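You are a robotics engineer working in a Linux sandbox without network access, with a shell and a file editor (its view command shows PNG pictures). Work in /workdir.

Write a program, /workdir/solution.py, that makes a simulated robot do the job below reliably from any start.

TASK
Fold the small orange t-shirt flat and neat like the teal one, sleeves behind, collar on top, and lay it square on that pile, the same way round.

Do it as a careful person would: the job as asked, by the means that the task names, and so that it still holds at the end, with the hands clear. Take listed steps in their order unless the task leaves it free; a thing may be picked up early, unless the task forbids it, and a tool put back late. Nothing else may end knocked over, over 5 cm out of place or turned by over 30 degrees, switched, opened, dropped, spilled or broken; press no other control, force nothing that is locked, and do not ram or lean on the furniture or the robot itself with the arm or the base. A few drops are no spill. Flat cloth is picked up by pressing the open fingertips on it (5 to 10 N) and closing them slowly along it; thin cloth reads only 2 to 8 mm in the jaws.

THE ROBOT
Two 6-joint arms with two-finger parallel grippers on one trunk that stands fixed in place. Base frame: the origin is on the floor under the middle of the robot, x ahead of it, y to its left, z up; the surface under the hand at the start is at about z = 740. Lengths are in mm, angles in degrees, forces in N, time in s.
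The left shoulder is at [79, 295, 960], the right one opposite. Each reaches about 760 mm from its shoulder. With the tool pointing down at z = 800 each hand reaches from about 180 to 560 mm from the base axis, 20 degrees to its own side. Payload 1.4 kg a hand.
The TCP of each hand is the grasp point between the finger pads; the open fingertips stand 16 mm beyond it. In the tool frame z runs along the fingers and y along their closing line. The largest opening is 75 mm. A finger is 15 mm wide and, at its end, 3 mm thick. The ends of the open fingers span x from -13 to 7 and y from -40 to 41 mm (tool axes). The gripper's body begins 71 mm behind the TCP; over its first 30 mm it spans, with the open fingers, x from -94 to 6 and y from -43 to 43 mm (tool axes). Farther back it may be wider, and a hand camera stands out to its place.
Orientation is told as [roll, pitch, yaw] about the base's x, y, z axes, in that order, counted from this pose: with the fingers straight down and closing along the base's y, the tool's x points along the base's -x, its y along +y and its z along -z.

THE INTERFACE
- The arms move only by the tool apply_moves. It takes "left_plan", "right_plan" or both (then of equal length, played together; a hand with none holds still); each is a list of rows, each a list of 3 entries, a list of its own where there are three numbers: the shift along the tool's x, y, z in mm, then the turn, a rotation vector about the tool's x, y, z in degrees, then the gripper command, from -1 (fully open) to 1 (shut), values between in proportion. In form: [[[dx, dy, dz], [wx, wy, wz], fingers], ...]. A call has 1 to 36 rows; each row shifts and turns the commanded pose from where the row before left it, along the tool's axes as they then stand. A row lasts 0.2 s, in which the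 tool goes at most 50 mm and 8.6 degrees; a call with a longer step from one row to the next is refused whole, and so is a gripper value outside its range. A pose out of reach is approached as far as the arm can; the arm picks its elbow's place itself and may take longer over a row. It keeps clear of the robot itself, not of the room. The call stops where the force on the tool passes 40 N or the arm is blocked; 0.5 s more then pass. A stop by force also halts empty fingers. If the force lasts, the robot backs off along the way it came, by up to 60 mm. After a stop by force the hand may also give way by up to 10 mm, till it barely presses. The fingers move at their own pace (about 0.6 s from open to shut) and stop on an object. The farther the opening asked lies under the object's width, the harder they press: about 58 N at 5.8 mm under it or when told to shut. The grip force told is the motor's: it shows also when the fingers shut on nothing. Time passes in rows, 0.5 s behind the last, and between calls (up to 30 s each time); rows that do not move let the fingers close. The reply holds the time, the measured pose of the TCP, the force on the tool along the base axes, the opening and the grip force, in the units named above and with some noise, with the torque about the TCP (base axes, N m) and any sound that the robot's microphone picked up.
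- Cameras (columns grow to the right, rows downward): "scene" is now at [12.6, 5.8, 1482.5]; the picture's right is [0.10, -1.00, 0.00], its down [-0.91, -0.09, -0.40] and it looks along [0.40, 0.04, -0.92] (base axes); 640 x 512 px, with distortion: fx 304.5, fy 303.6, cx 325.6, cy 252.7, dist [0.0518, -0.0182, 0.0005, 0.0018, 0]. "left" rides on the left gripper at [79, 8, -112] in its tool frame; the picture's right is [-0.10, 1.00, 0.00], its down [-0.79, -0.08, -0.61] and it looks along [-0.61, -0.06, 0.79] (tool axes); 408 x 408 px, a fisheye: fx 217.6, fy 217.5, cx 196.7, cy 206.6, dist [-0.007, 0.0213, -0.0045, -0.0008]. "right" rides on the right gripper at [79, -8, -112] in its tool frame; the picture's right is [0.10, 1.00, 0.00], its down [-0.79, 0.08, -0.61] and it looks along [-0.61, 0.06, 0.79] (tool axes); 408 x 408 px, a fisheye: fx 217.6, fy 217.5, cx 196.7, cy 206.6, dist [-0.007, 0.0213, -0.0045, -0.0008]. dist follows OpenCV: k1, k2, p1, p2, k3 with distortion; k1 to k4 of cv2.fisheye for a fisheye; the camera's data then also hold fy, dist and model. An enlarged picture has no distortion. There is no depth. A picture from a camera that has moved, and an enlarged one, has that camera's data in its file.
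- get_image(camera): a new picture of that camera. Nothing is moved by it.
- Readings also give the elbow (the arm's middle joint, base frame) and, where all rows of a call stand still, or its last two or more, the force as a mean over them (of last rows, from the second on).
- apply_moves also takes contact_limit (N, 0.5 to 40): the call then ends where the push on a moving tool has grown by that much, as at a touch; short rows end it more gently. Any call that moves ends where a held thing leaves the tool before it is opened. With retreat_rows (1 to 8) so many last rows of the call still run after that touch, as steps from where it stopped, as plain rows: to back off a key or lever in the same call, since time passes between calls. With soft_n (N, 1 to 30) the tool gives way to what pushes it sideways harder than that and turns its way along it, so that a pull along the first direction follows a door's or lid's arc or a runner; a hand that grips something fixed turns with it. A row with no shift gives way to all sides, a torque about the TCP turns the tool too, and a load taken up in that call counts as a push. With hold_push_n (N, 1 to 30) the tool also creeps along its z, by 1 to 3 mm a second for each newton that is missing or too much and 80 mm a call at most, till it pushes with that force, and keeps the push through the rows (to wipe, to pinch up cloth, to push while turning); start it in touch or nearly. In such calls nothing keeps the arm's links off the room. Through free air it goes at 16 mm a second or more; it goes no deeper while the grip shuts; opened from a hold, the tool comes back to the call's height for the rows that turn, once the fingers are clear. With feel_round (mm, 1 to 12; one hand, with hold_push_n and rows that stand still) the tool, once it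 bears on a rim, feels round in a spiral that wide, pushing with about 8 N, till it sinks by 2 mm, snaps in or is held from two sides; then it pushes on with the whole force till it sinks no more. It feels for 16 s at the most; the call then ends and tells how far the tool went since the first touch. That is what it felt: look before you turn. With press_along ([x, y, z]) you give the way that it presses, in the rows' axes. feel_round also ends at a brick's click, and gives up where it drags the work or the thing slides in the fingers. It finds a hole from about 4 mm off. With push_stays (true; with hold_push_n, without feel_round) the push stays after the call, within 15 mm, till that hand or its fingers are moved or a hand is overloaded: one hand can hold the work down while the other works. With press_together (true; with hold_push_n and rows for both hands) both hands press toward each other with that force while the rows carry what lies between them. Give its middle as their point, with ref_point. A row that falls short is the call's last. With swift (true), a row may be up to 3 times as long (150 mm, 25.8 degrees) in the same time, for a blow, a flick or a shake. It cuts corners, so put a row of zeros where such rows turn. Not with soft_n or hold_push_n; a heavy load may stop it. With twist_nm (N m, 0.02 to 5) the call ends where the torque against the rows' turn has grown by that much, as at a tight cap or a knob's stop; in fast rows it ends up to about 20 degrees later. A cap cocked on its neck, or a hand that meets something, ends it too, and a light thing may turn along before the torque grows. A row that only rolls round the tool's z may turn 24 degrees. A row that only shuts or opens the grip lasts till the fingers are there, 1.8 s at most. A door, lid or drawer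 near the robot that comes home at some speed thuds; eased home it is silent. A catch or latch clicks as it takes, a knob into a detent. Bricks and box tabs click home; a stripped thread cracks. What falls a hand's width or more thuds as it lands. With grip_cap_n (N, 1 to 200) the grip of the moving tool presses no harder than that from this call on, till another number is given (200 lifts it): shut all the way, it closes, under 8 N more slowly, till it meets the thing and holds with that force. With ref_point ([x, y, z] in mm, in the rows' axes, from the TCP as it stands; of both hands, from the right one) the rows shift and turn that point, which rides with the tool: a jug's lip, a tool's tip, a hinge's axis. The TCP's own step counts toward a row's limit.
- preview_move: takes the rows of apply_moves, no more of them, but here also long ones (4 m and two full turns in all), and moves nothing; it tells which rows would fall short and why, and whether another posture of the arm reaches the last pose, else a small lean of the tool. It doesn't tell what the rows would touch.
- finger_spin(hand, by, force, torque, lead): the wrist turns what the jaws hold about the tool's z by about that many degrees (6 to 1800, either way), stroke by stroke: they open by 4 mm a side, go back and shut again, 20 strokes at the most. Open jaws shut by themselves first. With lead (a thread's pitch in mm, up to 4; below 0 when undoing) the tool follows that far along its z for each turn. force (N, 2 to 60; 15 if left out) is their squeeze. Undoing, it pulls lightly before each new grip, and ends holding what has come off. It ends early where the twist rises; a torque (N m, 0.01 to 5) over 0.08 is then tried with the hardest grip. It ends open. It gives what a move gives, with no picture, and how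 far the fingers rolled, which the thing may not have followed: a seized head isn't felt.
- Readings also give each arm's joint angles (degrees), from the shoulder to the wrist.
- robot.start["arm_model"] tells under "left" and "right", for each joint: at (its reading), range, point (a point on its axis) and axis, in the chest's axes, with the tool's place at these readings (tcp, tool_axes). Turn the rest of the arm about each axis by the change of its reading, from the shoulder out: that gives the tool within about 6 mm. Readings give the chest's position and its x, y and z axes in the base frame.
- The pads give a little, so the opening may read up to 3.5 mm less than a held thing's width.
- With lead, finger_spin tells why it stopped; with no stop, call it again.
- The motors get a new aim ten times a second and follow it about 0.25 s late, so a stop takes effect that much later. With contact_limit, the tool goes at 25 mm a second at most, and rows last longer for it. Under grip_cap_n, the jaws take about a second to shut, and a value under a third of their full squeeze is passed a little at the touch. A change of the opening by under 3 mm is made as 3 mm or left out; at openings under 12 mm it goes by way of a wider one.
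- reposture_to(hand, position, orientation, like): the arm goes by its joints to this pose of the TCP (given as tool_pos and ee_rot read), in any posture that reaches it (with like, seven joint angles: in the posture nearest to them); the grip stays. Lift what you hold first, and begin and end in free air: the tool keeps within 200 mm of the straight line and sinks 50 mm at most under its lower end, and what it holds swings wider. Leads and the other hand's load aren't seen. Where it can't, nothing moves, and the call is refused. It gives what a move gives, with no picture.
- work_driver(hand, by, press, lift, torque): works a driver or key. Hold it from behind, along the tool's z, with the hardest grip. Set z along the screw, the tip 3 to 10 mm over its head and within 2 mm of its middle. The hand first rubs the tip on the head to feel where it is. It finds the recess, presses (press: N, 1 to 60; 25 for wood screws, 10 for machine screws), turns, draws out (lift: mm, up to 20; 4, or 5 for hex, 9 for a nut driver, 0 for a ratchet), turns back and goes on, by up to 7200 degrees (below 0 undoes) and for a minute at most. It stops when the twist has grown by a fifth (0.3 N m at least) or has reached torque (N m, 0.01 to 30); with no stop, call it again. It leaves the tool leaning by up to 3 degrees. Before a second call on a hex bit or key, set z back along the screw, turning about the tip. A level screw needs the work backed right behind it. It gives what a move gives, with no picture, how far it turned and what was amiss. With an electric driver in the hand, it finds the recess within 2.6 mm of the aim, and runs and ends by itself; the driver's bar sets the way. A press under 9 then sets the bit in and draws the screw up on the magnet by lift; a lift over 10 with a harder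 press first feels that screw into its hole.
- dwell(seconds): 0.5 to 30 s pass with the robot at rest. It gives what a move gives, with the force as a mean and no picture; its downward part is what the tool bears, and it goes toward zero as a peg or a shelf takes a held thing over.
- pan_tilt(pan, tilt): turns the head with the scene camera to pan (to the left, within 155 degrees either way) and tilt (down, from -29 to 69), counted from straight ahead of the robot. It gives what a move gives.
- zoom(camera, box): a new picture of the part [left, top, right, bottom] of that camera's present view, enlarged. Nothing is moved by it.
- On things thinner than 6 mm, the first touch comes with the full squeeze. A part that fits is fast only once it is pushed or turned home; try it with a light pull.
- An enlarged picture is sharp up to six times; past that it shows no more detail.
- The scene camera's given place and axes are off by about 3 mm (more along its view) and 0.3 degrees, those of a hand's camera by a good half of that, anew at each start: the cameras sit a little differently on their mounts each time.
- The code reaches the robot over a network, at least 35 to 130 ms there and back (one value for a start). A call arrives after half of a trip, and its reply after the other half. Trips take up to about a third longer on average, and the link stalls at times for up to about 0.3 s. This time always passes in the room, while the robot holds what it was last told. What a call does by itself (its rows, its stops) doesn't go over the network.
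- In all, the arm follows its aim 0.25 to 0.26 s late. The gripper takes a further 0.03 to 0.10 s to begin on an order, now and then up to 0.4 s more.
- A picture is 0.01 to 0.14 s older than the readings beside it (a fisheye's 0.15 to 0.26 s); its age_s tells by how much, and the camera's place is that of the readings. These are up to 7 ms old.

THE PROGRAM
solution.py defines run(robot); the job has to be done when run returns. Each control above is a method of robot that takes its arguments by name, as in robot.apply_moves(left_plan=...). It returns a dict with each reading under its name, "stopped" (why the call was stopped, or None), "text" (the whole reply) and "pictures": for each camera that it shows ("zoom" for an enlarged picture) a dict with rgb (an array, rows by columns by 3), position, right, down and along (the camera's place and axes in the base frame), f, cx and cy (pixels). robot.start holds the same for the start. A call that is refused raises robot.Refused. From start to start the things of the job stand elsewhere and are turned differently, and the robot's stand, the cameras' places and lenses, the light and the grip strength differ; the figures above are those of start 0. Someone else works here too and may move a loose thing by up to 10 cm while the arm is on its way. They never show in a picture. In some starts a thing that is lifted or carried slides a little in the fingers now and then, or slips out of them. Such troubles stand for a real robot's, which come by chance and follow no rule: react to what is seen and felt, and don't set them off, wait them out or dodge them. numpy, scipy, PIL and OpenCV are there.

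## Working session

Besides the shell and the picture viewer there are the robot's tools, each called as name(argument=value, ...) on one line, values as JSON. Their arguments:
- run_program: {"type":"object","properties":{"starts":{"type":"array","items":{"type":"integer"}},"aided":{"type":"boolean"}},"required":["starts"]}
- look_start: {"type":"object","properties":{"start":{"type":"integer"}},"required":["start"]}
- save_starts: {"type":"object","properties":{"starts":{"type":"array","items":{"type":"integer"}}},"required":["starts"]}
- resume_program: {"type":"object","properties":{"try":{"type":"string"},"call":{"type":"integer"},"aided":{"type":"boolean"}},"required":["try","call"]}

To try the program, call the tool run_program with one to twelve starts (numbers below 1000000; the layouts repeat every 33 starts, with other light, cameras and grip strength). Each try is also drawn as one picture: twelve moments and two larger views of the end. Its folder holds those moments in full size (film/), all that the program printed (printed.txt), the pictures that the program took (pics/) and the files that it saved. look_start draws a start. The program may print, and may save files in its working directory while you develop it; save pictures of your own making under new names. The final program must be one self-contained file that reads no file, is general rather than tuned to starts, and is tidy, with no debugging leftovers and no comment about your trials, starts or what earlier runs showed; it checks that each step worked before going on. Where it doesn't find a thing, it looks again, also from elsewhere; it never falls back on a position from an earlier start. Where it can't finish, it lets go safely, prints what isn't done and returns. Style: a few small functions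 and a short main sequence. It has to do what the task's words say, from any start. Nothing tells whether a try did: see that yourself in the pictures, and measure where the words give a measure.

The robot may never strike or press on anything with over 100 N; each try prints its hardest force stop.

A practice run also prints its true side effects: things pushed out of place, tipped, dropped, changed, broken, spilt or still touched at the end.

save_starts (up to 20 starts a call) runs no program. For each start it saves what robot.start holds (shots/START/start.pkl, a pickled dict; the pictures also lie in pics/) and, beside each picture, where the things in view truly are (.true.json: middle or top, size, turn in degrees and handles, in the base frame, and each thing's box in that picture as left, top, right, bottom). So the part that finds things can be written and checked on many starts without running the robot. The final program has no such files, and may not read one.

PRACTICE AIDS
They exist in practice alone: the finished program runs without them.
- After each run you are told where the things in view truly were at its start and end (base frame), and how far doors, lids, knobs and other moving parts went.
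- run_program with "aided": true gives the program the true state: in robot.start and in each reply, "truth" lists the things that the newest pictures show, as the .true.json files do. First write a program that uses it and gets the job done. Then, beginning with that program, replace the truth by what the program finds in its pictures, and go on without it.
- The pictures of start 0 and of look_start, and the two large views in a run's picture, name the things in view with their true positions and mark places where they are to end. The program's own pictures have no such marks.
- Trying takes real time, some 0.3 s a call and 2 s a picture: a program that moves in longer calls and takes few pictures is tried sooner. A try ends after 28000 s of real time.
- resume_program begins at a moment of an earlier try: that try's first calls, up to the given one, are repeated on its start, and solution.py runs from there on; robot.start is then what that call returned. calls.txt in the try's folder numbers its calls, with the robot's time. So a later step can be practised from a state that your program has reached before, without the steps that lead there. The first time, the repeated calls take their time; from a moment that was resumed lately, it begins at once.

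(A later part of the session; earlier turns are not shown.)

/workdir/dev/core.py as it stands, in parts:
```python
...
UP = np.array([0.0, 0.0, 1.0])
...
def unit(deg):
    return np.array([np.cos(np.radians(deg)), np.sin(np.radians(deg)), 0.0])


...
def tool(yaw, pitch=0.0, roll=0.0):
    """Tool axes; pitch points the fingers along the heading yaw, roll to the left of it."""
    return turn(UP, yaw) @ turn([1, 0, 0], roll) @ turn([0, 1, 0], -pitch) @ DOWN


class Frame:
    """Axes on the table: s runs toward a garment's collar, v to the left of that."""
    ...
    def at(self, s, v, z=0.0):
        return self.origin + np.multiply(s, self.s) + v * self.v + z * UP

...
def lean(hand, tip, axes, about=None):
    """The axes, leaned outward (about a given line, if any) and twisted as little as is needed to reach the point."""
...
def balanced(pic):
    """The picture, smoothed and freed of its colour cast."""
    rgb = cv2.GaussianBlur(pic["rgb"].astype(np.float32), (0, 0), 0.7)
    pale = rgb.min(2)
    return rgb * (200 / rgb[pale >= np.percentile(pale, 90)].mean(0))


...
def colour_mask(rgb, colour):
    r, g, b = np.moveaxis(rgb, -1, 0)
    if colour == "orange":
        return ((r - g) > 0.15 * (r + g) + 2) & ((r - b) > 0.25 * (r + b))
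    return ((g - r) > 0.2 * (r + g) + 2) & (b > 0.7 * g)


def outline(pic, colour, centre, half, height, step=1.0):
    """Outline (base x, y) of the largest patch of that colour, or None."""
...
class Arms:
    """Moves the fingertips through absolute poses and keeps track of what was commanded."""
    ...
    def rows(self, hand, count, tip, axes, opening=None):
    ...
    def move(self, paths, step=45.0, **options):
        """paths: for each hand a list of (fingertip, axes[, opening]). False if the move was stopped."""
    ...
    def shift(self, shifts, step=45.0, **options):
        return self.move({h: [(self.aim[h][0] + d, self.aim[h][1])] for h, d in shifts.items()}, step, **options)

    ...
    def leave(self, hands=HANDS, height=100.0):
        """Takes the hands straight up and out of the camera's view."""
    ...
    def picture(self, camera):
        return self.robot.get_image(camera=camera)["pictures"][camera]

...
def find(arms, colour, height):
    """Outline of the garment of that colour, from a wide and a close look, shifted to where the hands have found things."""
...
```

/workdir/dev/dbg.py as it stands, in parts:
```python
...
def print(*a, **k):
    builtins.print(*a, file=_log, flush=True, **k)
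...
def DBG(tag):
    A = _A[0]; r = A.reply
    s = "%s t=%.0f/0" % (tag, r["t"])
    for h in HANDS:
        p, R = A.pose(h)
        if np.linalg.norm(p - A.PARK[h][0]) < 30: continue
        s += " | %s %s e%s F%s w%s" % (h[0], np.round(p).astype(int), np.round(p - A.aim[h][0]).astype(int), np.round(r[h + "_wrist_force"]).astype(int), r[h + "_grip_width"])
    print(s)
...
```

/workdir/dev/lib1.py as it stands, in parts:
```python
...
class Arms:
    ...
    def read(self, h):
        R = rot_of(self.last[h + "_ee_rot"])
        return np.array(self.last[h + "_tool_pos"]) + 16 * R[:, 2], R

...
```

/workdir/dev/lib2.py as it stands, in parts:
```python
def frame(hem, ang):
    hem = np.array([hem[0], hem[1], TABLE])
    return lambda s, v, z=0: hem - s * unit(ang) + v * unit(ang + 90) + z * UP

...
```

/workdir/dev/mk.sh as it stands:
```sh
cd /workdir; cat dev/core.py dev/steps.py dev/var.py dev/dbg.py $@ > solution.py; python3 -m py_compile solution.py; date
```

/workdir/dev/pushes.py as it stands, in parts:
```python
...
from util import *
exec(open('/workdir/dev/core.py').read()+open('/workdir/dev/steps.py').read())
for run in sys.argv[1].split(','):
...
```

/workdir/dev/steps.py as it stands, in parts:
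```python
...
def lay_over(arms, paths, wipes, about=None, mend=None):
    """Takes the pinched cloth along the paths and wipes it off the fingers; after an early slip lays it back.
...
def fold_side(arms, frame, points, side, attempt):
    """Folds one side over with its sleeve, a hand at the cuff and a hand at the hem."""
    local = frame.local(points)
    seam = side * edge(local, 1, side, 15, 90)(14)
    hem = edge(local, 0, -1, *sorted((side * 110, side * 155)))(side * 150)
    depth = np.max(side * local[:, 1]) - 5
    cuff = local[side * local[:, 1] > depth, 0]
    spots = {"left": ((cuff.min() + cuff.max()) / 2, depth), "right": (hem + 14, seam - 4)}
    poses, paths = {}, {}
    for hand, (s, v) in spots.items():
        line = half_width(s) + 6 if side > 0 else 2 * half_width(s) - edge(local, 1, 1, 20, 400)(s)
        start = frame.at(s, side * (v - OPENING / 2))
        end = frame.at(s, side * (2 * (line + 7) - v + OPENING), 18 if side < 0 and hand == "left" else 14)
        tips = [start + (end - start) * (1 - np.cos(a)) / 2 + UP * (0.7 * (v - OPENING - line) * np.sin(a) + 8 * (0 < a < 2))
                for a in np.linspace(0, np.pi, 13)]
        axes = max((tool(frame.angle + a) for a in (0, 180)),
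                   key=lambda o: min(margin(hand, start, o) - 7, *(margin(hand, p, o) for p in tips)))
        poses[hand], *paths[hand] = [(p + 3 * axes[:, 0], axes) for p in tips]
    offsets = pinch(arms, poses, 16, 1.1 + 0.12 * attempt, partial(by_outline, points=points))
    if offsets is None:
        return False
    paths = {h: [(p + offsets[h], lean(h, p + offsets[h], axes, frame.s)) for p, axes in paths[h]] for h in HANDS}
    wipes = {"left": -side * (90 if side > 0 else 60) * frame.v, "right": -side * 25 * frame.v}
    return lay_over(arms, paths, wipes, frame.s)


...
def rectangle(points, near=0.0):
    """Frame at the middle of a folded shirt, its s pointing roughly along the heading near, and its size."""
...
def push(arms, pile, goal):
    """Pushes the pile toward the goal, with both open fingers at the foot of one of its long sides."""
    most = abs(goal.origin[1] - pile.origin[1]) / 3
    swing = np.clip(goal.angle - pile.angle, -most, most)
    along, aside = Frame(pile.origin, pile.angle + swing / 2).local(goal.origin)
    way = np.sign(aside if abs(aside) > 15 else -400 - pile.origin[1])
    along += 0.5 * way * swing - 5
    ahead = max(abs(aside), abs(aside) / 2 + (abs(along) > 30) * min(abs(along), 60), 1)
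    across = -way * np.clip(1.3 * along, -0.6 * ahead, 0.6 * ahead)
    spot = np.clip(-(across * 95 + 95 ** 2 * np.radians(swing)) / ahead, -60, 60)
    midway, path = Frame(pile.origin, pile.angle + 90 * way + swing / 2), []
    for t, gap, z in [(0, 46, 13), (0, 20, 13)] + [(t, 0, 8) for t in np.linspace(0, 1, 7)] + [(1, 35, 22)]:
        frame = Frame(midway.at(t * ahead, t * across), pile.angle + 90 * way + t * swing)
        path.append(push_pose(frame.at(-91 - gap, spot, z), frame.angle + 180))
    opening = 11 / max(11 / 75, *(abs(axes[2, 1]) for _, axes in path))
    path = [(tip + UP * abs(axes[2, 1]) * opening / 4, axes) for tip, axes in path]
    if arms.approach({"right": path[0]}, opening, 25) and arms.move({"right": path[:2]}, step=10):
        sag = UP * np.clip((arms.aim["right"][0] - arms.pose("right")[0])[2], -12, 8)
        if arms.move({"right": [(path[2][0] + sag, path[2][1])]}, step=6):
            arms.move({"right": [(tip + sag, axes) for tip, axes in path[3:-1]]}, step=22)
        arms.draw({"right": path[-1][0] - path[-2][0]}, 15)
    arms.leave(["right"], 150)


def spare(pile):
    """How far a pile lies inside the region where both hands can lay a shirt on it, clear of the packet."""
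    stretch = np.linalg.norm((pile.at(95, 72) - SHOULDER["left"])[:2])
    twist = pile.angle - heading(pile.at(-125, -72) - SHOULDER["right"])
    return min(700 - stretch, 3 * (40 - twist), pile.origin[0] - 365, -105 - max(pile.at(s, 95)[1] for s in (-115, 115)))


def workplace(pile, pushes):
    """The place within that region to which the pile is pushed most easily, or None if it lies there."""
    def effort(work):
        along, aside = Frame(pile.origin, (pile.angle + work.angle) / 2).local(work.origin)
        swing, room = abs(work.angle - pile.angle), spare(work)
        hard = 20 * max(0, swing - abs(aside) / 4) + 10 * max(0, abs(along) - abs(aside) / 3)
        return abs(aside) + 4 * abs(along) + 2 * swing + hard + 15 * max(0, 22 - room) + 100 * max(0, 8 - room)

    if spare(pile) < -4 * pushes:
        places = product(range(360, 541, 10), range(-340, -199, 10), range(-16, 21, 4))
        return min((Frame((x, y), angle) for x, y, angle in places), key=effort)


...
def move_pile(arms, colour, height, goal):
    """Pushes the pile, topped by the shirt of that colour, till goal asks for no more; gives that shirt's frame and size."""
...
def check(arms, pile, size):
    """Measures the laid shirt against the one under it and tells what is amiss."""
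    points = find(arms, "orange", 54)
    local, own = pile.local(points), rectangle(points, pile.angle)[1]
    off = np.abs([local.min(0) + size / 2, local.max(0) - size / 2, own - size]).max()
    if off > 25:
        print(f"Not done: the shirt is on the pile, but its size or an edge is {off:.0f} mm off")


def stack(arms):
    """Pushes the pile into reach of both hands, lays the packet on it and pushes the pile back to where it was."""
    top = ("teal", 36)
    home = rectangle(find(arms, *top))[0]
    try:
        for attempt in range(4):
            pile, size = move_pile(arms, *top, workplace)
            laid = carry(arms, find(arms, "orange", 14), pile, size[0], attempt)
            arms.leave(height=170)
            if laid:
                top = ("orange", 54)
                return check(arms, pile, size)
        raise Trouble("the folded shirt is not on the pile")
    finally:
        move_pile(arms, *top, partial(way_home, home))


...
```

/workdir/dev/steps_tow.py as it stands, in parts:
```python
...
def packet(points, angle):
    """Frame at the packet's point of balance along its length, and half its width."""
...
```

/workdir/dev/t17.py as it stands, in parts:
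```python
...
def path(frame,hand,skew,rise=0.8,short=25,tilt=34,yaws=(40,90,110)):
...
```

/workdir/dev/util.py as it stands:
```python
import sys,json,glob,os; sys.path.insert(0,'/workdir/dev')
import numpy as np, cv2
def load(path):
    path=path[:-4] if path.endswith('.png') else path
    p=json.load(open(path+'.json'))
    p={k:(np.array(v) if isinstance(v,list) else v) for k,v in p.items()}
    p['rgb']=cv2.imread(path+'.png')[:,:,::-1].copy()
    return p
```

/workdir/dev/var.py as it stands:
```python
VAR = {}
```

View /workdir/dev/o1.png

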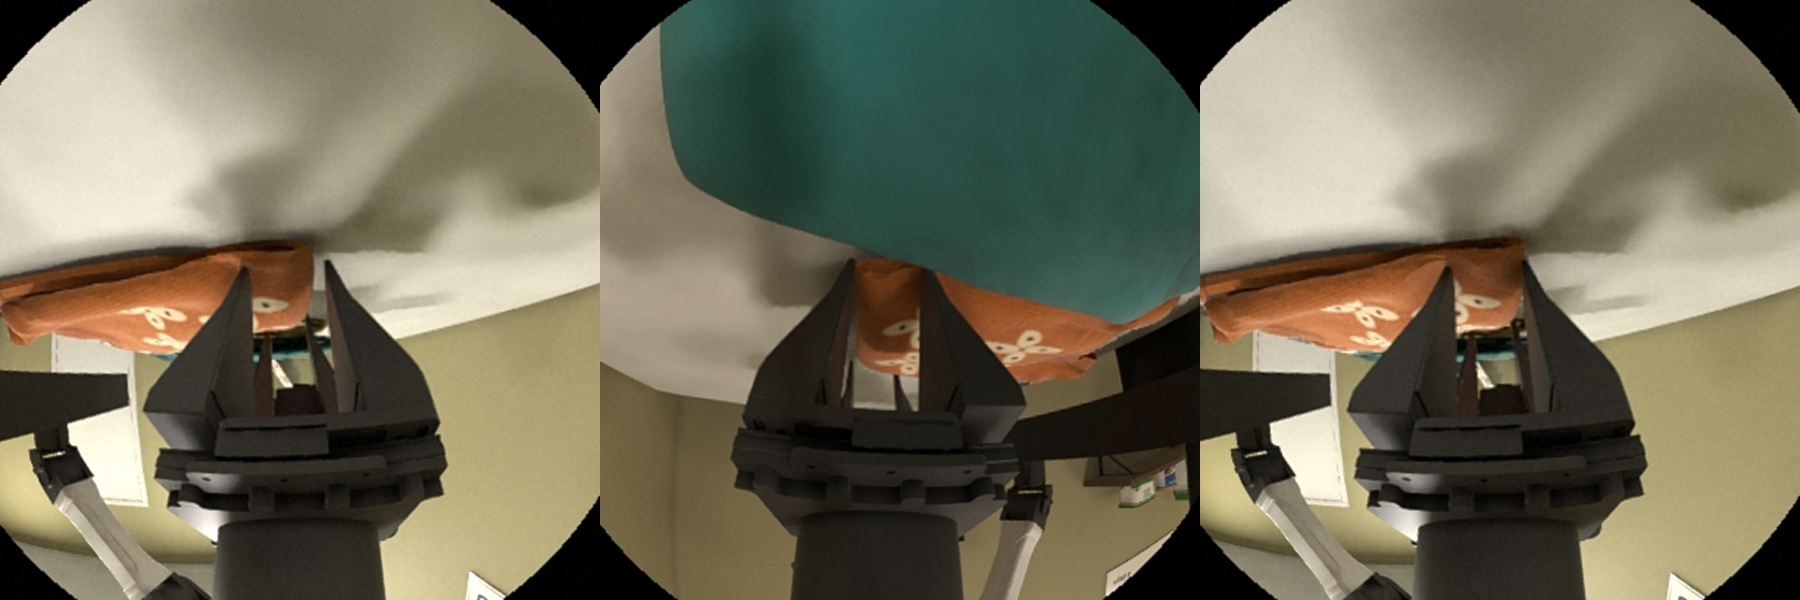

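```bash
cd /workdir/dev && cat > exp_rel.py <<'E'
def run(robot):
    arms = Arms(robot)
    def show(tag):
        DBG(tag); arms.picture("left"); arms.picture("right")
    show("start")
    arms.shift({"left": np.array([-30, 0, 25.0])}, 20); show("a")
    p, o = arms.aim["left"]
    arms.move({"left": [(p + [-30, 0, 20], tool(-87.6))]}, 20); show("b")
    arms.shift({"left": np.array([-25, 0, 20.0])}, 20); show("c")
    arms.shift({"left": np.array([-10, 0, 25.0])}, 20); show("d")
    arms.shift({"left": np.array([0, 0, 25.0])}, 20); show("e")
    arms.leave(); find(arms, "orange", 3)
E
bash mk.sh dev/exp_rel.py
```

```text
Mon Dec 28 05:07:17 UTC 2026
```

resume_program(try="080_start1025", call=54)

```text
start 1025: the program ran to its end; ended at 82 s after 22 calls; force stops 0; side effects: none; picture: runs/082_start1025/film.png
truly, at the start (base frame, mm): small orange t-shirt middle [428.0, 81.0, 742.0], its own corners (two of the hem, then the upper outer ends) [[642.0, 269.0, 742.0], [675.0, -62.0, 742.0], [338.0, -181.0, 743.0], [289.0, 321.0, 743.0]], the middle of its top edge [226.0, 62.0, 742.0], 100% lying open; folded teal t-shirt middle [430.0, -476.0, 771.0], turned 121.0 degrees; folded yellow t-shirt middle [418.0, -471.0, 750.0], turned 119.0 degrees
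truly, at the end (base frame, mm): small orange t-shirt middle [528.0, 79.0, 745.0], its own corners (two of the hem, then the upper outer ends) [[660.0, -143.0, 742.0], [490.0, -153.0, 757.0], [525.0, 162.0, 768.0], [726.0, 206.0, 742.0]], the middle of its top edge [471.0, 276.0, 742.0], 71% lying open; folded teal t-shirt middle [430.0, -476.0, 771.0], turned 121.0 degrees; folded yellow t-shirt middle [418.0, -471.0, 750.0], turned 119.0 degrees
```

```bash
cd /workdir/runs/082_start1025; cut -c1-300 log.txt; python3 - <<'E'
import cv2,numpy as np,glob
L=sorted(glob.glob('pics/*_left.png'))[-6:]; R=sorted(glob.glob('pics/*_right.png'))[-6:]; Z=sorted(glob.glob('pics/*_zoom.png'))[-1:]
r=lambda f: cv2.resize(cv2.imread(f),(480,480),interpolation=cv2.INTER_CUBIC)
ims=[r(f) for f in L+Z+R[:1]]
cv2.imwrite('/workdir/dev/o1.png',np.vstack([np.hstack(ims[:4]),np.hstack(ims[4:])]))
E
```

```text
{}
start t=69/0 | l [601 186 830] e[0 0 0] F[-2  1  0] w75.0 | r [ 469 -145  834] e[0 0 0] F[-1 -1 -2] w75.0
a t=70/0 | l [572 185 858] e[ 1 -1  3] F[ 4 -2  0] w75.0 | r [ 469 -145  834] e[0 0 0] F[ 0  0 -1] w75.0
  !! margin left [541. 186. 875.] 517.0 [ 71.  14.  96.   0. -70.]
b t=72/0 | l [555 181 883] e[14 -5  8] F[-4  0 -2] w75.0 | r [ 469 -145  834] e[0 0 0] F[ 0  0 -1] w75.0
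c t=73/0 | l [521 188 900] e[6 2 5] F[ 4 -2  1] w75.0 | r [ 469 -145  834] e[0 0 0] F[0 0 0] w75.0
  !! margin left [506. 186. 920.] 503.0 [ 52.  40.  88.   0. -68.]
d t=74/0 | l [509 188 917] e[ 3  2 -3] F[-2  2 -1] w75.0 | r [ 469 -145  834] e[0 0 0] F[ 0  0 -2] w75.0
  !! margin left [506. 186. 945.] 514.0 [ 57.  24.  99.   0. -68.]
  stopped: None ['left hand out of reach, approached as far as the arm can: row 2 (row 2: joint 4 at its end (1 is at the shoulder); short by 12.0 mm and 0.0 degrees)']
  at t=76/0 | l [513 186 938] e[0 0 0] F[-1  0 -2] w75.0 | r [ 469 -145  835] e[0 0 0] F[ 0 -1  1] w75.0
e t=76/0 | l [513 186 938] e[0 0 0] F[-1  0 -2] w75.0 | r [ 469 -145  835] e[0 0 0] F[ 0 -1  1] w75.0
```

View /workdir/dev/o1.png

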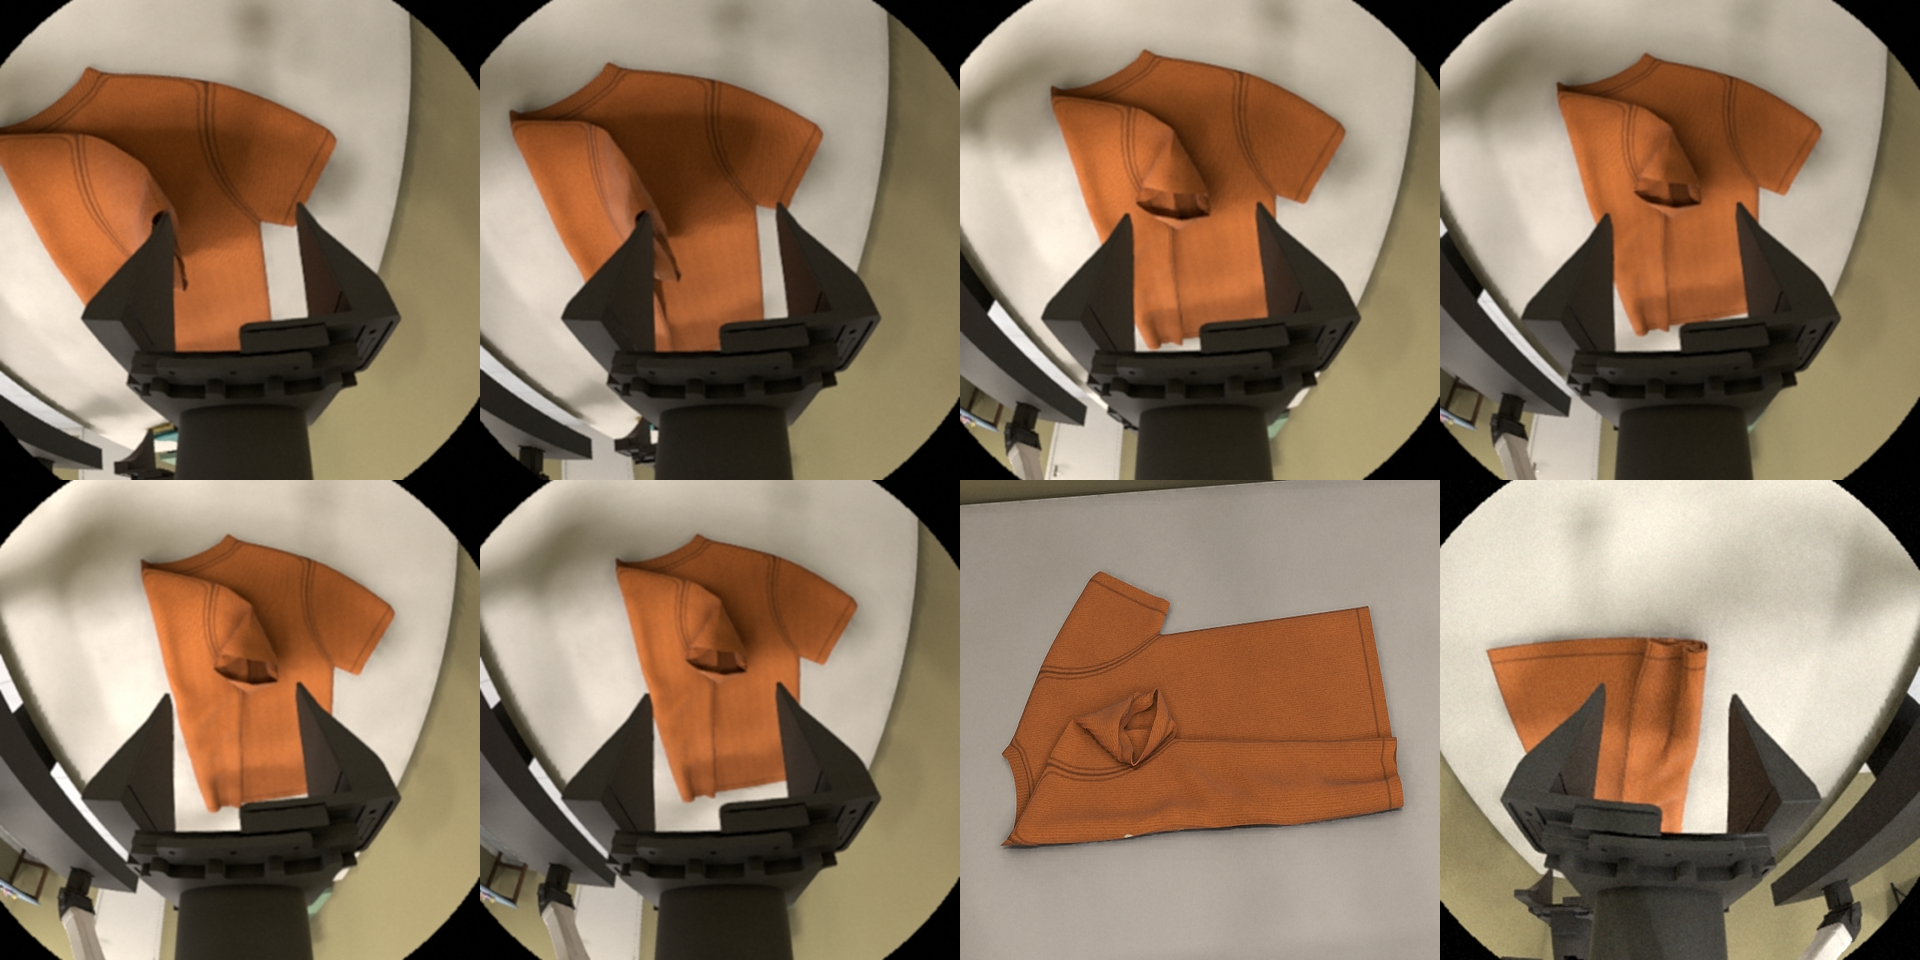

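```bash
cd /workdir/dev && python3 - <<'E'
from core import *
for z in (757,790,820,847,880):
    row=[]
    for x in (510,530,545,560,575,590,605):
        p=np.array([x,180,z],float); o=lean("left",p,tool(-88),unit(92))
        row.append("%d:%2.0f"%(x,np.degrees(np.arccos(-o[2,2]))))
    print(z,*row)
E
cat > exp_rel.py <<'E'
def run(robot):
    arms = Arms(robot)
    def show(tag):
        DBG(tag); arms.picture("left")
    show("start")
    p = np.array([545, 180, 847.0])
    arms.move({"left": [(p, lean("left", p, tool(-87.5), unit(92.5)))]}, 30); show("a")
    arms.leave(); find(arms, "orange", 3)
E
bash mk.sh dev/exp_rel.py
```

```text
757 510: 0 530: 0 545: 0 560: 2 575: 6 590:10 605:14
790 510: 0 530: 0 545: 0 560: 4 575: 8 590:10 605:14
820 510: 0 530: 0 545: 2 560: 6 575: 8 590:12 605:16
847 510: 0 530: 0 545: 4 560: 8 575:10 590:14 605:18
880 510: 0 530: 4 545: 6 560:10 575:12 590:16 605:20
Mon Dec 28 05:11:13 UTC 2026
```

resume_program(try="080_start1025", call=53)

```text
start 1025: the program ran to its end; ended at 76 s after 7 calls; force stops 0; side effects: none; picture: runs/083_start1025/film.png
truly, at the start (base frame, mm): small orange t-shirt middle [428.0, 81.0, 742.0], its own corners (two of the hem, then the upper outer ends) [[642.0, 269.0, 742.0], [675.0, -62.0, 742.0], [338.0, -181.0, 743.0], [289.0, 321.0, 743.0]], the middle of its top edge [226.0, 62.0, 742.0], 100% lying open; folded teal t-shirt middle [430.0, -476.0, 771.0], turned 121.0 degrees; folded yellow t-shirt middle [418.0, -471.0, 750.0], turned 119.0 degrees
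truly, at the end (base frame, mm): small orange t-shirt middle [529.0, 80.0, 745.0], its own corners (two of the hem, then the upper outer ends) [[660.0, -143.0, 742.0], [483.0, -154.0, 759.0], [508.0, 192.0, 761.0], [726.0, 206.0, 742.0]], the middle of its top edge [471.0, 276.0, 742.0], 69% lying open; folded teal t-shirt middle [430.0, -476.0, 771.0], turned 121.0 degrees; folded yellow t-shirt middle [418.0, -471.0, 750.0], turned 119.0 degrees
```

```bash
cd /workdir/runs/083_start1025; cut -c1-300 log.txt; python3 - <<'E'
import cv2,numpy as np,glob
L=sorted(glob.glob('pics/*_left.png'))[-2:]; Z=sorted(glob.glob('pics/*_zoom.png'))[-1:]
r=lambda f: cv2.resize(cv2.imread(f),(600,600),interpolation=cv2.INTER_CUBIC)
ims=[r(f) for f in L+Z]
cv2.imwrite('/workdir/dev/o1.png',np.hstack(ims))
E
```

```text
{}
start t=68/0 | l [599 185 782] e[0 0 0] F[1 0 0] w75.0 | r [ 470 -144  784] e[0 0 0] F[2 2 0] w75.0
a t=70/0 | l [546 184 844] e[ 1  4 -3] F[-2  0 -1] w75.0 | r [ 470 -144  784] e[0 0 0] F[1 1 0] w75.0
```

View /workdir/dev/o1.png

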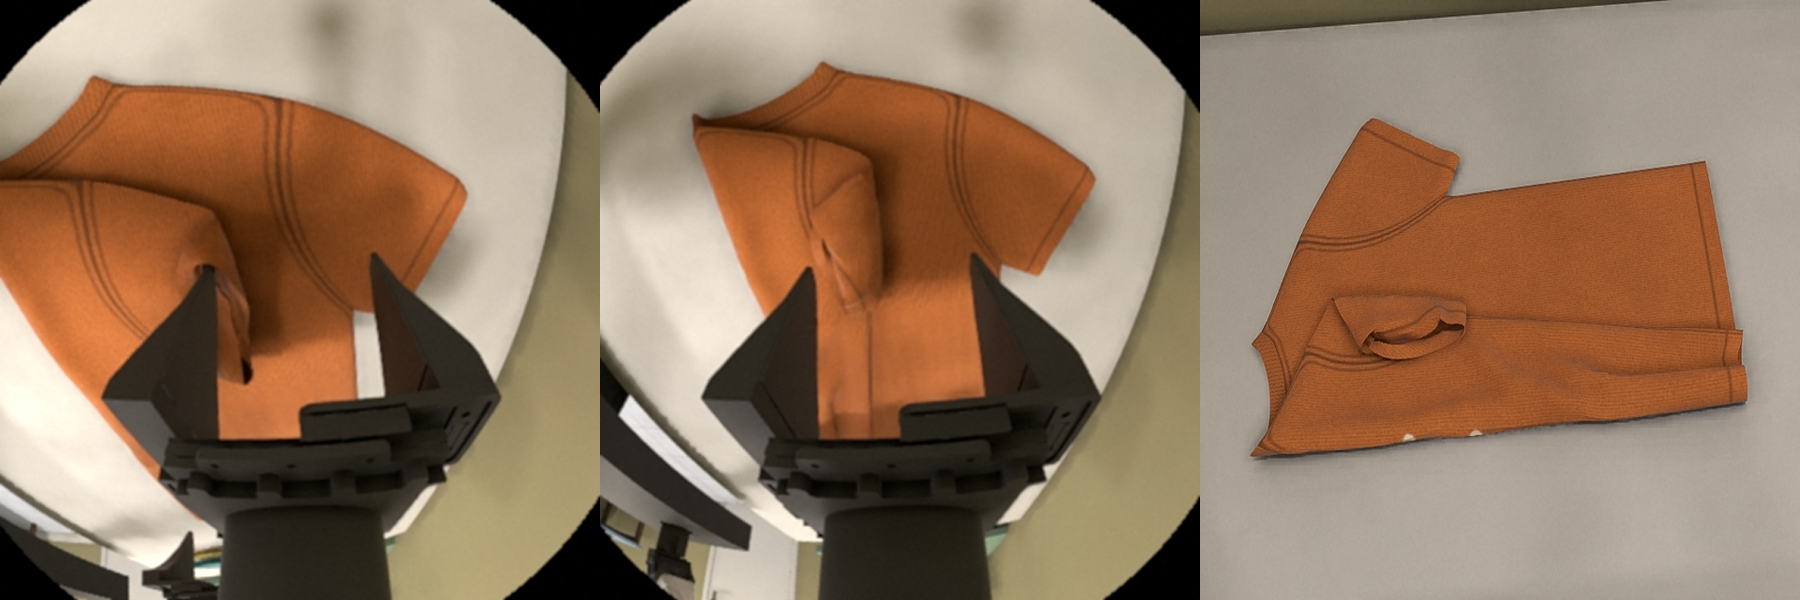

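```bash
cd /workdir/dev && cp steps.py steps_079.py && python3 - <<'E'
s=open('steps.py').read()
def rep(a,b):
    global s
    assert s.count(a)==1,a
    s=s.replace(a,b)
rep('''    """Folds one side over with its sleeve, a hand at the cuff and a hand at the hem."""
''','''    """Folds one side over with its sleeve, a hand at the cuff and a hand at the hem.

    The hand at the cuff ends upright, since a cuff can stay hooked on a leaning finger."""
''')
rep('''    return lay_over(arms, paths, wipes, frame.s)
''','''    if not lay_over(arms, paths, wipes, frame.s):
        return False
    tip, axes = paths["left"][-1]
    rise = (tip + wipes["left"] + 80 * UP, tip + wipes["left"] / 5 + 130 * UP)
    arms.move({"left": [(p, lean("left", p, axes, frame.s)) for p in rise]}, 25)
    return True
''')
rep('''def spare(pile):
    """How far a pile lies inside the region where both hands can lay a shirt on it, clear of the packet."""
''','''def spare(packet, pile):
    """How far a pile lies inside the region where both hands can lay a shirt on it, clear of the packet's outline."""
''')
rep('''    return min(700 - stretch, 3 * (40 - twist), pile.origin[0] - 365, -105 - max(pile.at(s, 95)[1] for s in (-115, 115)))
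''','''    gap = (np.abs(pile.local(packet[::8])) - [115, 95]).max(1).min()
    return min(700 - stretch, 3 * (40 - twist), pile.origin[0] - 365, gap - 25)
''')
rep('def workplace(pile, pushes):','def workplace(packet, pile, pushes):')
rep('spare(work)','spare(packet, work)')
rep('if spare(pile) <','if spare(packet, pile) <')
rep('move_pile(arms, *top, workplace)','move_pile(arms, *top, partial(workplace, find(arms, "orange", 14)))')
rep('''    points = find(arms, "orange", 54)
    local, own = pile.local(points), rectangle(points, pile.angle)[1]
''','''    points = find(arms, "orange", 54)
    under = outline(arms.scene, "teal", pile.origin, 250, 36, step=2.0)
    local = pile.local(points if under is None else np.vstack([points, under + arms.drift]))
    own = rectangle(points, pile.angle)[1]
''')
open('steps.py','w').write(s)
E
cat > pushes2.py <<'E'
from util import *
import pickle,os
src=open('/workdir/dev/core.py').read()
old={}; exec(src+open('/workdir/dev/steps_079.py').read(),old)
exec(src+open('/workdir/dev/steps.py').read())
cache=pickle.load(open('pc.pkl','rb')) if os.path.exists('pc.pkl') else {}
for run in sys.argv[1].split(','):
  for d in sorted(glob.glob(f'/workdir/runs/{run}_start*')):
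    if d not in cache:
        fs=sorted(glob.glob(d+'/pics/*_zoom.png')); frames=[]; last=None
        for i,f in enumerate(fs):
            p=load(f); b=balanced(p); h,w=b.shape[:2]; c=b[h//3:2*h//3,w//3:2*w//3]
            if i<2 or colour_mask(c,'teal').mean()<0.6: continue
            r=outline(p,'teal',(450,-300),500,36,4.0); c=(r.max(0)+r.min(0))/2; o=outline(p,'teal',c,200,36)
            fr,size=rectangle(o,0); frames.append((fr.origin[:2],fr.angle)); last=i
        if last is None: cache[d]=None; continue
        r=outline(load(fs[last+1]),'orange',(350,0),300,14,1.0)
        sc=sorted(glob.glob(d+'/pics/*_scene.png')); num=lambda f:int(os.path.basename(f)[:3])
        z=fs[last+3]; scene=load([f for f in sc if num(f)<num(z)][-1]); pile=Frame(*frames[-1])
        pts=outline(load(z),'orange',pile.origin,220,54); under=outline(scene,'teal',pile.origin,250,36,step=2.0)
        cache[d]=(frames,r,pts,under,size)
    if cache[d] is None: continue
    frames,r,pts,under,size=cache[d]; out=[]
    for k,f in enumerate(frames[1:]):
        fr=Frame(*f); a,b=old['workplace'](fr,k),workplace(r,fr,k)
        t=lambda g:"ok" if g is None else "(%.0f %.0f %.0f)"%(*g.origin[:2],g.angle)
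        out.append("[%.0f %.0f %.0f sp%.0f] %s"%(*fr.origin[:2],fr.angle,spare(r,fr),t(a))+("" if t(a)==t(b) else " NEW"+t(b)))
    pile=Frame(*frames[-1]); l=pile.local(pts if under is None else np.vstack([pts,under]))
    print(d.split('start')[-1]," ".join(out),"| ymin %.0f"%r[:,1].min(), "| under",under is not None,"off %.0f"%np.abs([l.min(0)+size/2,l.max(0)-size/2]).max())
pickle.dump(cache,open('pc.pkl','wb'))
E
python3 pushes2.py 077,079,080
```

```text
1000 [468 -469 12 sp-135] (430 -290 12) [427 -295 10 sp23] ok | ymin -77 | under False off 9
1001 [335 -460 18 sp-104] (390 -250 -16) NEW(380 -270 -16) [369 -252 -23 sp-5] ok NEW(380 -270 -16) | ymin -99 | under False off 9
1002 [427 -485 28 sp-104] (390 -310 4) [389 -318 -0 sp8] ok | ymin -88 | under False off 8
1003 [305 -451 4 sp-76] (390 -250 -16) NEW(390 -260 -16) [361 -237 -18 sp-4] (380 -330 4) | ymin -79 | under False off 7
1004 [438 -495 -22 sp-210] (450 -280 16) [481 -276 9 sp-2] ok | ymin -88 | under False off 13
1005 [553 -338 10 sp-95] (510 -250 20) NEW(520 -220 20) [509 -249 15 sp7] ok | ymin -74 | under False off 9
1006 [435 -285 11 sp27] ok [435 -285 11 sp27] ok | ymin -83 | under False off 9
1007 [367 -507 -12 sp-163] (390 -300 0) [395 -292 -2 sp20] ok | ymin -108 | under False off 18
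1008 [355 -299 -12 sp-10] (390 -250 -16) NEW(380 -250 -12) [374 -244 -13 sp9] ok | ymin -83 | under False off 8
1009 [355 -369 25 sp-79] (380 -230 -8) NEW(380 -240 -8) [371 -236 -9 sp6] ok | ymin -89 | under False off 14
1010 [467 -318 1 sp-41] (460 -270 12) [464 -268 11 sp20] ok [464 -268 11 sp20] ok | ymin -93 | under False off 3
1011 [442 -330 32 sp-56] (410 -260 16) [422 -278 13 sp33] ok | ymin -85 | under False off 9
1012 [352 -362 -18 sp-42] (390 -250 -16) NEW(390 -250 -12) [389 -253 -17 sp18] ok | ymin -76 | under False off 7
1013 [351 -327 2 sp-14] (390 -250 -16) [377 -268 -15 sp12] ok | ymin -73 | under False off 7
1014 [417 -552 -5 sp-213] (410 -300 8) [413 -284 6 sp33] ok | ymin -98 | under False off 10
1015 [555 -479 19 sp-181] (480 -260 20) [479 -251 13 sp24] ok | ymin -108 | under False off 5
1016 [444 -424 2 sp-106] (430 -300 12) [425 -283 12 sp33] ok | ymin -93 | under False off 11
1017 [336 -466 21 sp-113] (390 -250 -16) NEW(390 -260 -16) [379 -245 -15 sp14] ok | ymin -80 | under False off 10
1018 [326 -396 -13 sp-48] (390 -250 -16) NEW(390 -270 -12) [395 -246 -16 sp-4] ok | ymin -102 | under False off 11
1019 [432 -345 9 sp-21] (420 -290 12) [426 -297 4 sp11] ok | ymin -87 | under False off 6
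1020 [437 -392 30 sp-77] (400 -290 12) [409 -291 5 sp27] ok | ymin -107 | under False off 13
1021 [401 -362 -20 sp-74] (410 -280 0) [419 -272 -0 sp23] ok | ymin -94 | under False off 11
1022 [308 -513 -4 sp-124] (390 -250 -16) NEW(390 -260 -16) [388 -256 -19 sp18] ok | ymin -77 | under False off 15
1023 [435 -383 24 sp-54] (410 -300 8) [416 -303 5 sp14] ok | ymin -113 | under False off 10
1024 [357 -399 7 sp-36] (390 -290 -4) [371 -287 -2 sp6] ok | ymin -74 | under False off 10
1026 [376 -432 25 sp-95] (390 -300 0) [356 -303 0 sp-9] (380 -250 -12) NEW(380 -240 0) [361 -242 -8 sp-4] ok | ymin -99 | under False off 4
1027 [388 -373 1 sp-33] (390 -300 0) [388 -291 -1 sp23] ok | ymin -81 | under False off 6
1028 [416 -563 19 sp-173] (390 -280 -8) [385 -301 -8 sp8] ok | ymin -81 | under False off 9
1029 [435 -285 -28 sp-51] (450 -230 -4) NEW(460 -220 -4) [453 -235 -10 sp6] ok | ymin -68 | under False off 11
1030 [408 -405 10 sp-53] (390 -310 8) [391 -303 7 sp26] ok | ymin -99 | under False off 6
1031 [409 -391 18 sp-48] (390 -310 8) [386 -307 7 sp21] ok | ymin -88 | under False off 8
1032 [364 -293 -6 sp-1] (390 -240 -8) NEW(390 -240 -4) [374 -240 -13 sp9] ok | ymin -84 | under False off 4
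1033 [465 -478 12 sp-140] (430 -300 12) [422 -301 9 sp19] ok | ymin -87 | under False off 9
1034 [337 -451 18 sp-100] (390 -250 -16) NEW(380 -290 -8) [354 -239 -23 sp-43] (380 -270 -16) NEW(380 -330 4) [350 -261 -18 sp-25] (380 -230 -8) NEW(380 -300 -8) [380 -223 -12 sp-41] ok NEW(390 -290 4) | ymin -139 | under True off 73
1035 [433 -478 28 sp-100] (390 -310 4) [391 -315 -0 sp9] ok | ymin -86 | under False off 13
```

```bash
cd /workdir/dev && sed -i 's/gap - 25)/gap - 20)/' steps.py && cat > pushes3.py <<'E'
from util import *
import pickle,re
src=open('/workdir/dev/core.py').read()
old={}; exec(src+open('/workdir/dev/steps_079.py').read(),old)
exec(src+open('/workdir/dev/steps.py').read())
cache=pickle.load(open('pc.pkl','rb')); rows=[]
def add(tag,pile,goal,got):
    most = abs(goal.origin[1] - pile.origin[1]) / 3
    swing = np.clip(goal.angle - pile.angle, -most, most)
    M=Frame(pile.origin, pile.angle + swing / 2)
    along, aside = M.local(goal.origin); a2,s2=M.local(got.origin)
    if aside<60: return
    al=along+0.5*swing-5; ahead=max(abs(aside), abs(aside) / 2 + (abs(al) > 30) * min(abs(al), 60), 1)
    across=-np.clip(1.3*al,-0.6*ahead,0.6*ahead); spot=-(across * 95 + 95 ** 2 * np.radians(swing)) / ahead
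    rows.append((swing,along,aside,across,spot,a2-along,s2-aside,got.angle-pile.angle-swing,pile.origin[0],tag))
for d,c in cache.items():
    if c is None: continue
    fr=[Frame(*f) for f in c[0][1:]]
    for k in range(len(fr)-1):
        g=old['workplace'](fr[k],k)
        if g is not None: add(d[-4:],fr[k],g,fr[k+1])
for run in '072 073 074 075 076'.split():
  for d in glob.glob(f'/workdir/runs/{run}_start*/log.txt'):
    L=[l for l in open(d) if l.startswith(('push [','teal ['))]
    N=[[float(x) for x in re.findall(r'-?\d+\.?\d*',l)] for l in L]
    for i in range(len(L)-1):
        if L[i].startswith('teal'): break
        add(d.split('start')[-1][:3],Frame(N[i][:2],N[i][2]),Frame(N[i][3:5],N[i][5]),Frame(N[i+1][:2],N[i+1][2]))
rows.sort()
print('swing along aside across spot | dalong daside dang x')
for r in rows: print("%5.0f %5.0f %5.0f %5.0f %5.0f | %5.0f %5.0f %5.1f %5.0f %s"%r)
A=np.array([r[:9] for r in rows]); X=np.c_[A[:,:3],np.ones(len(A))]
for j in (5,6,7):
    w=np.linalg.lstsq(X,A[:,j],rcond=None)[0]; print(w.round(3),A[:,j].std().round(1),(A[:,j]-X@w).std().round(1))
E
python3 pushes3.py
```

```text
swing along aside across spot | dalong daside dang x
  -38    66   219   -55    51 |   -12    -9   0.9   335 258
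  -37    64   213   -53    51 |   -11     5   0.9   336 1017
  -35    60   199   -49    51 |   -18     5  -6.1   335 242
  -34    57   200   -46    49 |   -36    12  -6.6   337 1034
  -34    59   209   -48    48 |   -21    -2  -6.9   335 1001
  -33    45   130   -30    62 |   -12   -10  -0.3   355 217
  -33    45   134   -31    60 |   -10    -5  -0.9   355 1009
  -27     1   284    22     7 |    -7   -20   0.0   416 1028
  -27    -0   294    24     7 |    -6   -17  -5.7   418 236
  -27     0   285    24     7 |     2   -20  -3.3   417 236
  -27     1   294    23     7 |    -6   -14  -5.3   417 236
  -25    42   126   -32    54 |   -34     4   0.2   376 1026
  -24    13   178     6    18 |    -3    -8  -4.3   427 1002
  -24    11   173     8    18 |    -7    -7  -5.6   427 243
  -24     5   174    15    13 |    -0    -5  -4.4   433 1035
  -20    57   212   -55    40 |   -14     4  -2.4   311 244
  -20    63   209   -63    44 |   -31    10  -1.7   305 1003
  -18     2   108    16    13 |    -2    -2  -7.2   437 228
  -18     3   108    15    13 |     8    -4  -7.1   437 1020
  -18     2   100    16    13 |     6     5  -7.6   434 261
  -18    29    81   -20    58 |   -10   -19   1.0   351 1013
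  -17    23    86   -12    46 |    -3   -17  -3.8   356 254
  -16    -1    77    18    11 |     4   -21  -3.3   442 1011
  -16    -2    87    19     8 |     5    -5  -2.6   435 1023
  -12    35   275   -31    18 |    -5   -12  -3.0   308 263
  -12    41   272   -38    20 |    -1   -10  -4.0   303 230
  -12    35   273   -31    18 |    -1    -6  -3.4   308 1022
  -11    35   108   -32    44 |   -19     3   2.4   357 1024
  -10     1    80    12     6 |    -8     4  -2.0   407 239
  -10    -1    83    14     3 |    -3     4  -1.4   409 1031
   -3    29   151   -29    22 |   -13     5  -5.2   324 226
   -3    29   150   -30    22 |     0     3  -4.2   324 226
   -3    30   151   -31    23 |   -12     3  -5.8   323 226
   -3    25   158   -24    18 |     4     5   0.1   326 1018
   -2     1    92     6    -3 |    -5     9  -1.5   413 238
   -2    -4    96    12    -9 |     2     7  -1.1   408 1030
   -1     2    73     4    -3 |    -2     9  -0.5   388 1027
   -1     4    79     1    -0 |    -5     3  -1.0   386 235
   -1     4    81     1    -0 |    -4     2  -0.8   386 235
   -0     1   183     6    -3 |    -4    -4  -2.2   468 1000
   -0     3   181     3    -2 |    -8     1  -3.3   465 1033
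    0     1   176     5    -3 |    -5    -6  -3.8   465 241
    1     3   231     2    -1 |     2     9  -7.0   555 1015
    1    -3   226     9    -5 |     2  -213  -5.1   558 256
    2     2   117     2    -4 |     2    -4  -1.6   354 253
    2     4   118    -0    -2 |    -0    -4  -1.2   352 1012
    5    -0   210     3    -5 |     6    10  -6.7   553 256
    9   -33    97    43   -57 |    12    -6  -3.4   547 213
    9   -32    98    42   -56 |    12    -5  -4.6   547 213
   10   -19    96    24   -40 |    -0     1  -5.2   553 1005
   10     1   125    -1   -12 |    -3    18  -0.1   444 1016
   11    -1   141     0   -12 |    -3    -7  -1.3   447 257
   12     1   208    -3    -8 |     4     8  -2.4   367 1007
   13    -5   273     4    -9 |     6   -18  -1.6   432 255
   13    -1   252    -1    -8 |     4    16  -1.5   417 1014
   20    -5    83    -0   -37 |     8     9  -0.4   401 1021
   38    -0   215   -18   -20 |    31     6  -6.9   438 1004
   39     1   207   -20   -20 |    19    -1  -2.7   437 245
   39     1   207   -20   -20 |    35     0  -4.8   437 245
[ 0.316 -0.219  0.026 -1.599] 12.2 7.5
[ 0.296  0.345 -0.099  8.664] 28.8 27.6
[ 0.019  0.033 -0.011 -1.613] 2.5 2.3
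```

```bash
cd /workdir/dev && python3 - <<'E'
s=open('steps.py').read()
def rep(a,b):
    global s
    assert s.count(a)==1,a
    s=s.replace(a,b)
rep('along += 0.5 * way * swing - 5','along += 0.4 * way * swing - 5')
rep('np.clip(1.3 * along,','np.clip(1.5 * along,')
open('steps.py','w').write(s)
E
cd /workdir && cat dev/core.py dev/steps.py > solution.py && cp solution.py dev/final_084.py && python3 dev/mock.py 2>&1 | tail -12; diff dev/final_079.py solution.py; python3 -m pyflakes solution.py
```

```text
Traceback (most recent call last):
  File "/workdir/dev/mock.py", line 35, in <module>
    r=Robot(); G['run'](r); print(r.n,{k:len(v) for k,v in seq.items()})
               ~~~~~~~~^^^
  File "<string>", line 812, in run
  File "<string>", line 800, in stack
  File "<string>", line 781, in check
  File "<string>", line 173, in outline
  File "<string>", line 161, in top_view
  File "<string>", line 153, in colours_at
  File "<string>", line 121, in project
TypeError: 'NoneType' object is not subscriptable
546c546,548
<     """Folds one side over with its sleeve, a hand at the cuff and a hand at the hem."""
---
>     """Folds one side over with its sleeve, a hand at the cuff and a hand at the hem.
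> 
>     The hand at the cuff ends upright, since a cuff can stay hooked on a leaning finger."""
568c570,575
<     return lay_over(arms, paths, wipes, frame.s)
---
>     if not lay_over(arms, paths, wipes, frame.s):
>         return False
>     tip, axes = paths["left"][-1]
>     rise = (tip + wipes["left"] + 80 * UP, tip + wipes["left"] / 5 + 130 * UP)
>     arms.move({"left": [(p, lean("left", p, axes, frame.s)) for p in rise]}, 25)
>     return True
658c665
<     along += 0.5 * way * swing - 5
---
>     along += 0.4 * way * swing - 5
660c667
<     across = -way * np.clip(1.3 * along, -0.6 * ahead, 0.6 * ahead)
---
>     across = -way * np.clip(1.5 * along, -0.6 * ahead, 0.6 * ahead)
676,677c683,684
< def spare(pile):
<     """How far a pile lies inside the region where both hands can lay a shirt on it, clear of the packet."""
---
> def spare(packet, pile):
>     """How far a pile lies inside the region where both hands can lay a shirt on it, clear of the packet's outline."""
680c687,688
<     return min(700 - stretch, 3 * (40 - twist), pile.origin[0] - 365, -105 - max(pile.at(s, 95)[1] for s in (-115, 115)))
---
>     gap = (np.abs(pile.local(packet[::8])) - [115, 95]).max(1).min()
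>     return min(700 - stretch, 3 * (40 - twist), pile.origin[0] - 365, gap - 20)
683c691
< def workplace(pile, pushes):
---
> def workplace(packet, pile, pushes):
687c695
<         swing, room = abs(work.angle - pile.angle), spare(work)
---
>         swing, room = abs(work.angle - pile.angle), spare(packet, work)
691c699
<     if spare(pile) < -4 * pushes:
---
>     if spare(packet, pile) < -4 * pushes:
773c781,783
<     local, own = pile.local(points), rectangle(points, pile.angle)[1]
---
>     under = outline(arms.scene, "teal", pile.origin, 250, 36, step=2.0)
>     local = pile.local(points if under is None else np.vstack([points, under + arms.drift]))
>     own = rectangle(points, pile.angle)[1]
785c795
<             pile, size = move_pile(arms, *top, workplace)
---
>             pile, size = move_pile(arms, *top, partial(workplace, find(arms, "orange", 14)))
python3.13: No module named pyflakes
```

```bash
cd /workdir/dev && cat mock.py
```

```text
# runs solution.py on a perfect robot whose `find` gives made-up outlines; catches slips of the pen
import os, sys, types, numpy as np
os.makedirs('/tmp/999_start0', exist_ok=True); os.chdir('/tmp/999_start0')
G={}; exec(open('/workdir/solution.py').read(), G); globals().update({k:v for k,v in G.items() if k!='print'})
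sys.path.insert(0,'/workdir/dev'); from util import load
class Robot:
    class Refused(Exception): pass
    def __init__(s):
        s.p={'left':(np.array([377.,212,952]),DOWN),'right':(np.array([268.,-53,993]),DOWN)}; s.w={'left':75,'right':75}; s.start=s.reply(); s.n=0
    def reply(s):
        r=dict(stopped=None,text='',t=0)
        for h,(p,R) in s.p.items():
            q=p.copy(); q[2]+=max(0,742-(p+16*R[:,2])[2])
            r.update({h+'_tool_pos':q.tolist(),h+'_ee_rot':Rotation.from_matrix(R@DOWN).as_euler('xyz',degrees=True).tolist(),h+'_grip_width':s.w[h],h+'_gripper_force':0,h+'_wrist_force':[0,0,0]})
        return r
    def apply_moves(s,**k):
        s.n+=1
        for h in HANDS:
            assert 0<len(k.get(h+'_plan',[0]))<=36
            for d,w,g in k.get(h+'_plan',[]):
                assert np.linalg.norm(d)<=50 and np.linalg.norm(w)<=8.6,(d,w)
                p,R=s.p[h]; s.p[h]=(p+R@d,R@Rotation.from_rotvec(w,degrees=True).as_matrix()); s.w[h]=max(3,37.5*(1-g))
        return s.reply()
    def pan_tilt(s,**k): return s.reply()
    def get_image(s,camera): return dict(pictures={camera:load('/workdir/runs/063_start201/pics/000_'+camera)})
def put(m,x,y,a):
    F=Frame((x,y),a); return (F.origin+m[:,:1]*F.s+m[:,1:]*F.v)[:,:2]
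def box(x,y,a,L,W):
    t=np.arange(0,1,0.004); m=np.vstack([np.c_[L*(t-.5),0*t+s*W/2] for s in (1,-1)]+[np.c_[0*t+s*L/2,W*(t-.5)] for s in (1,-1)]); return put(m,x,y,a)
seq={'orange':[put(pattern(),680,70,185),put(pattern(),495,-170,92),put(pattern(v_high=84),480,-170,92),put(pattern(v_high=84),330,-170,90),put(pattern(-84,84),340,-170,88),put(pattern(-84,84),226,10,0),
  box(352,12,8,212,170),box(350,10,6,228,180),box(376,-296,3,222,190),box(400,-300,8,222,190),box(400,-300,8,222,190),box(412,-410,10,222,190)],'teal':[box(413,-403,10,219,189)]*3+[box(400,-300,8,219,189)]}
def find(arms,colour,height):
    o=seq[colour].pop(0); arms.seen={}; arms.seen.setdefault(colour,(o,height)); return o
G['find']=find; G['hand_error']=lambda *a:None; G['cloth_end']=lambda *a:None; Arms.disturbed=lambda s:False
r=Robot(); G['run'](r); print(r.n,{k:len(v) for k,v in seq.items()})
if os.path.exists('log.txt'): print(''.join(l[:130].rstrip()+'\n' for l in open('log.txt') if not l.startswith('pressed')))
```

```bash
cd /workdir/dev && sed -i "s/box(350,10,6,228,180),/box(350,10,6,228,180),box(350,10,6,228,180),/; s/^G\['find'\]=find;/G['outline']=lambda *a,**k:box(400,-300,8,219,189); G['find']=find;/" mock.py && rm -f /tmp/999_start0/log.txt && python3 mock.py; cmp ../solution.py final_084.py
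```

```text
124 {'orange': 0, 'teal': 0}
```

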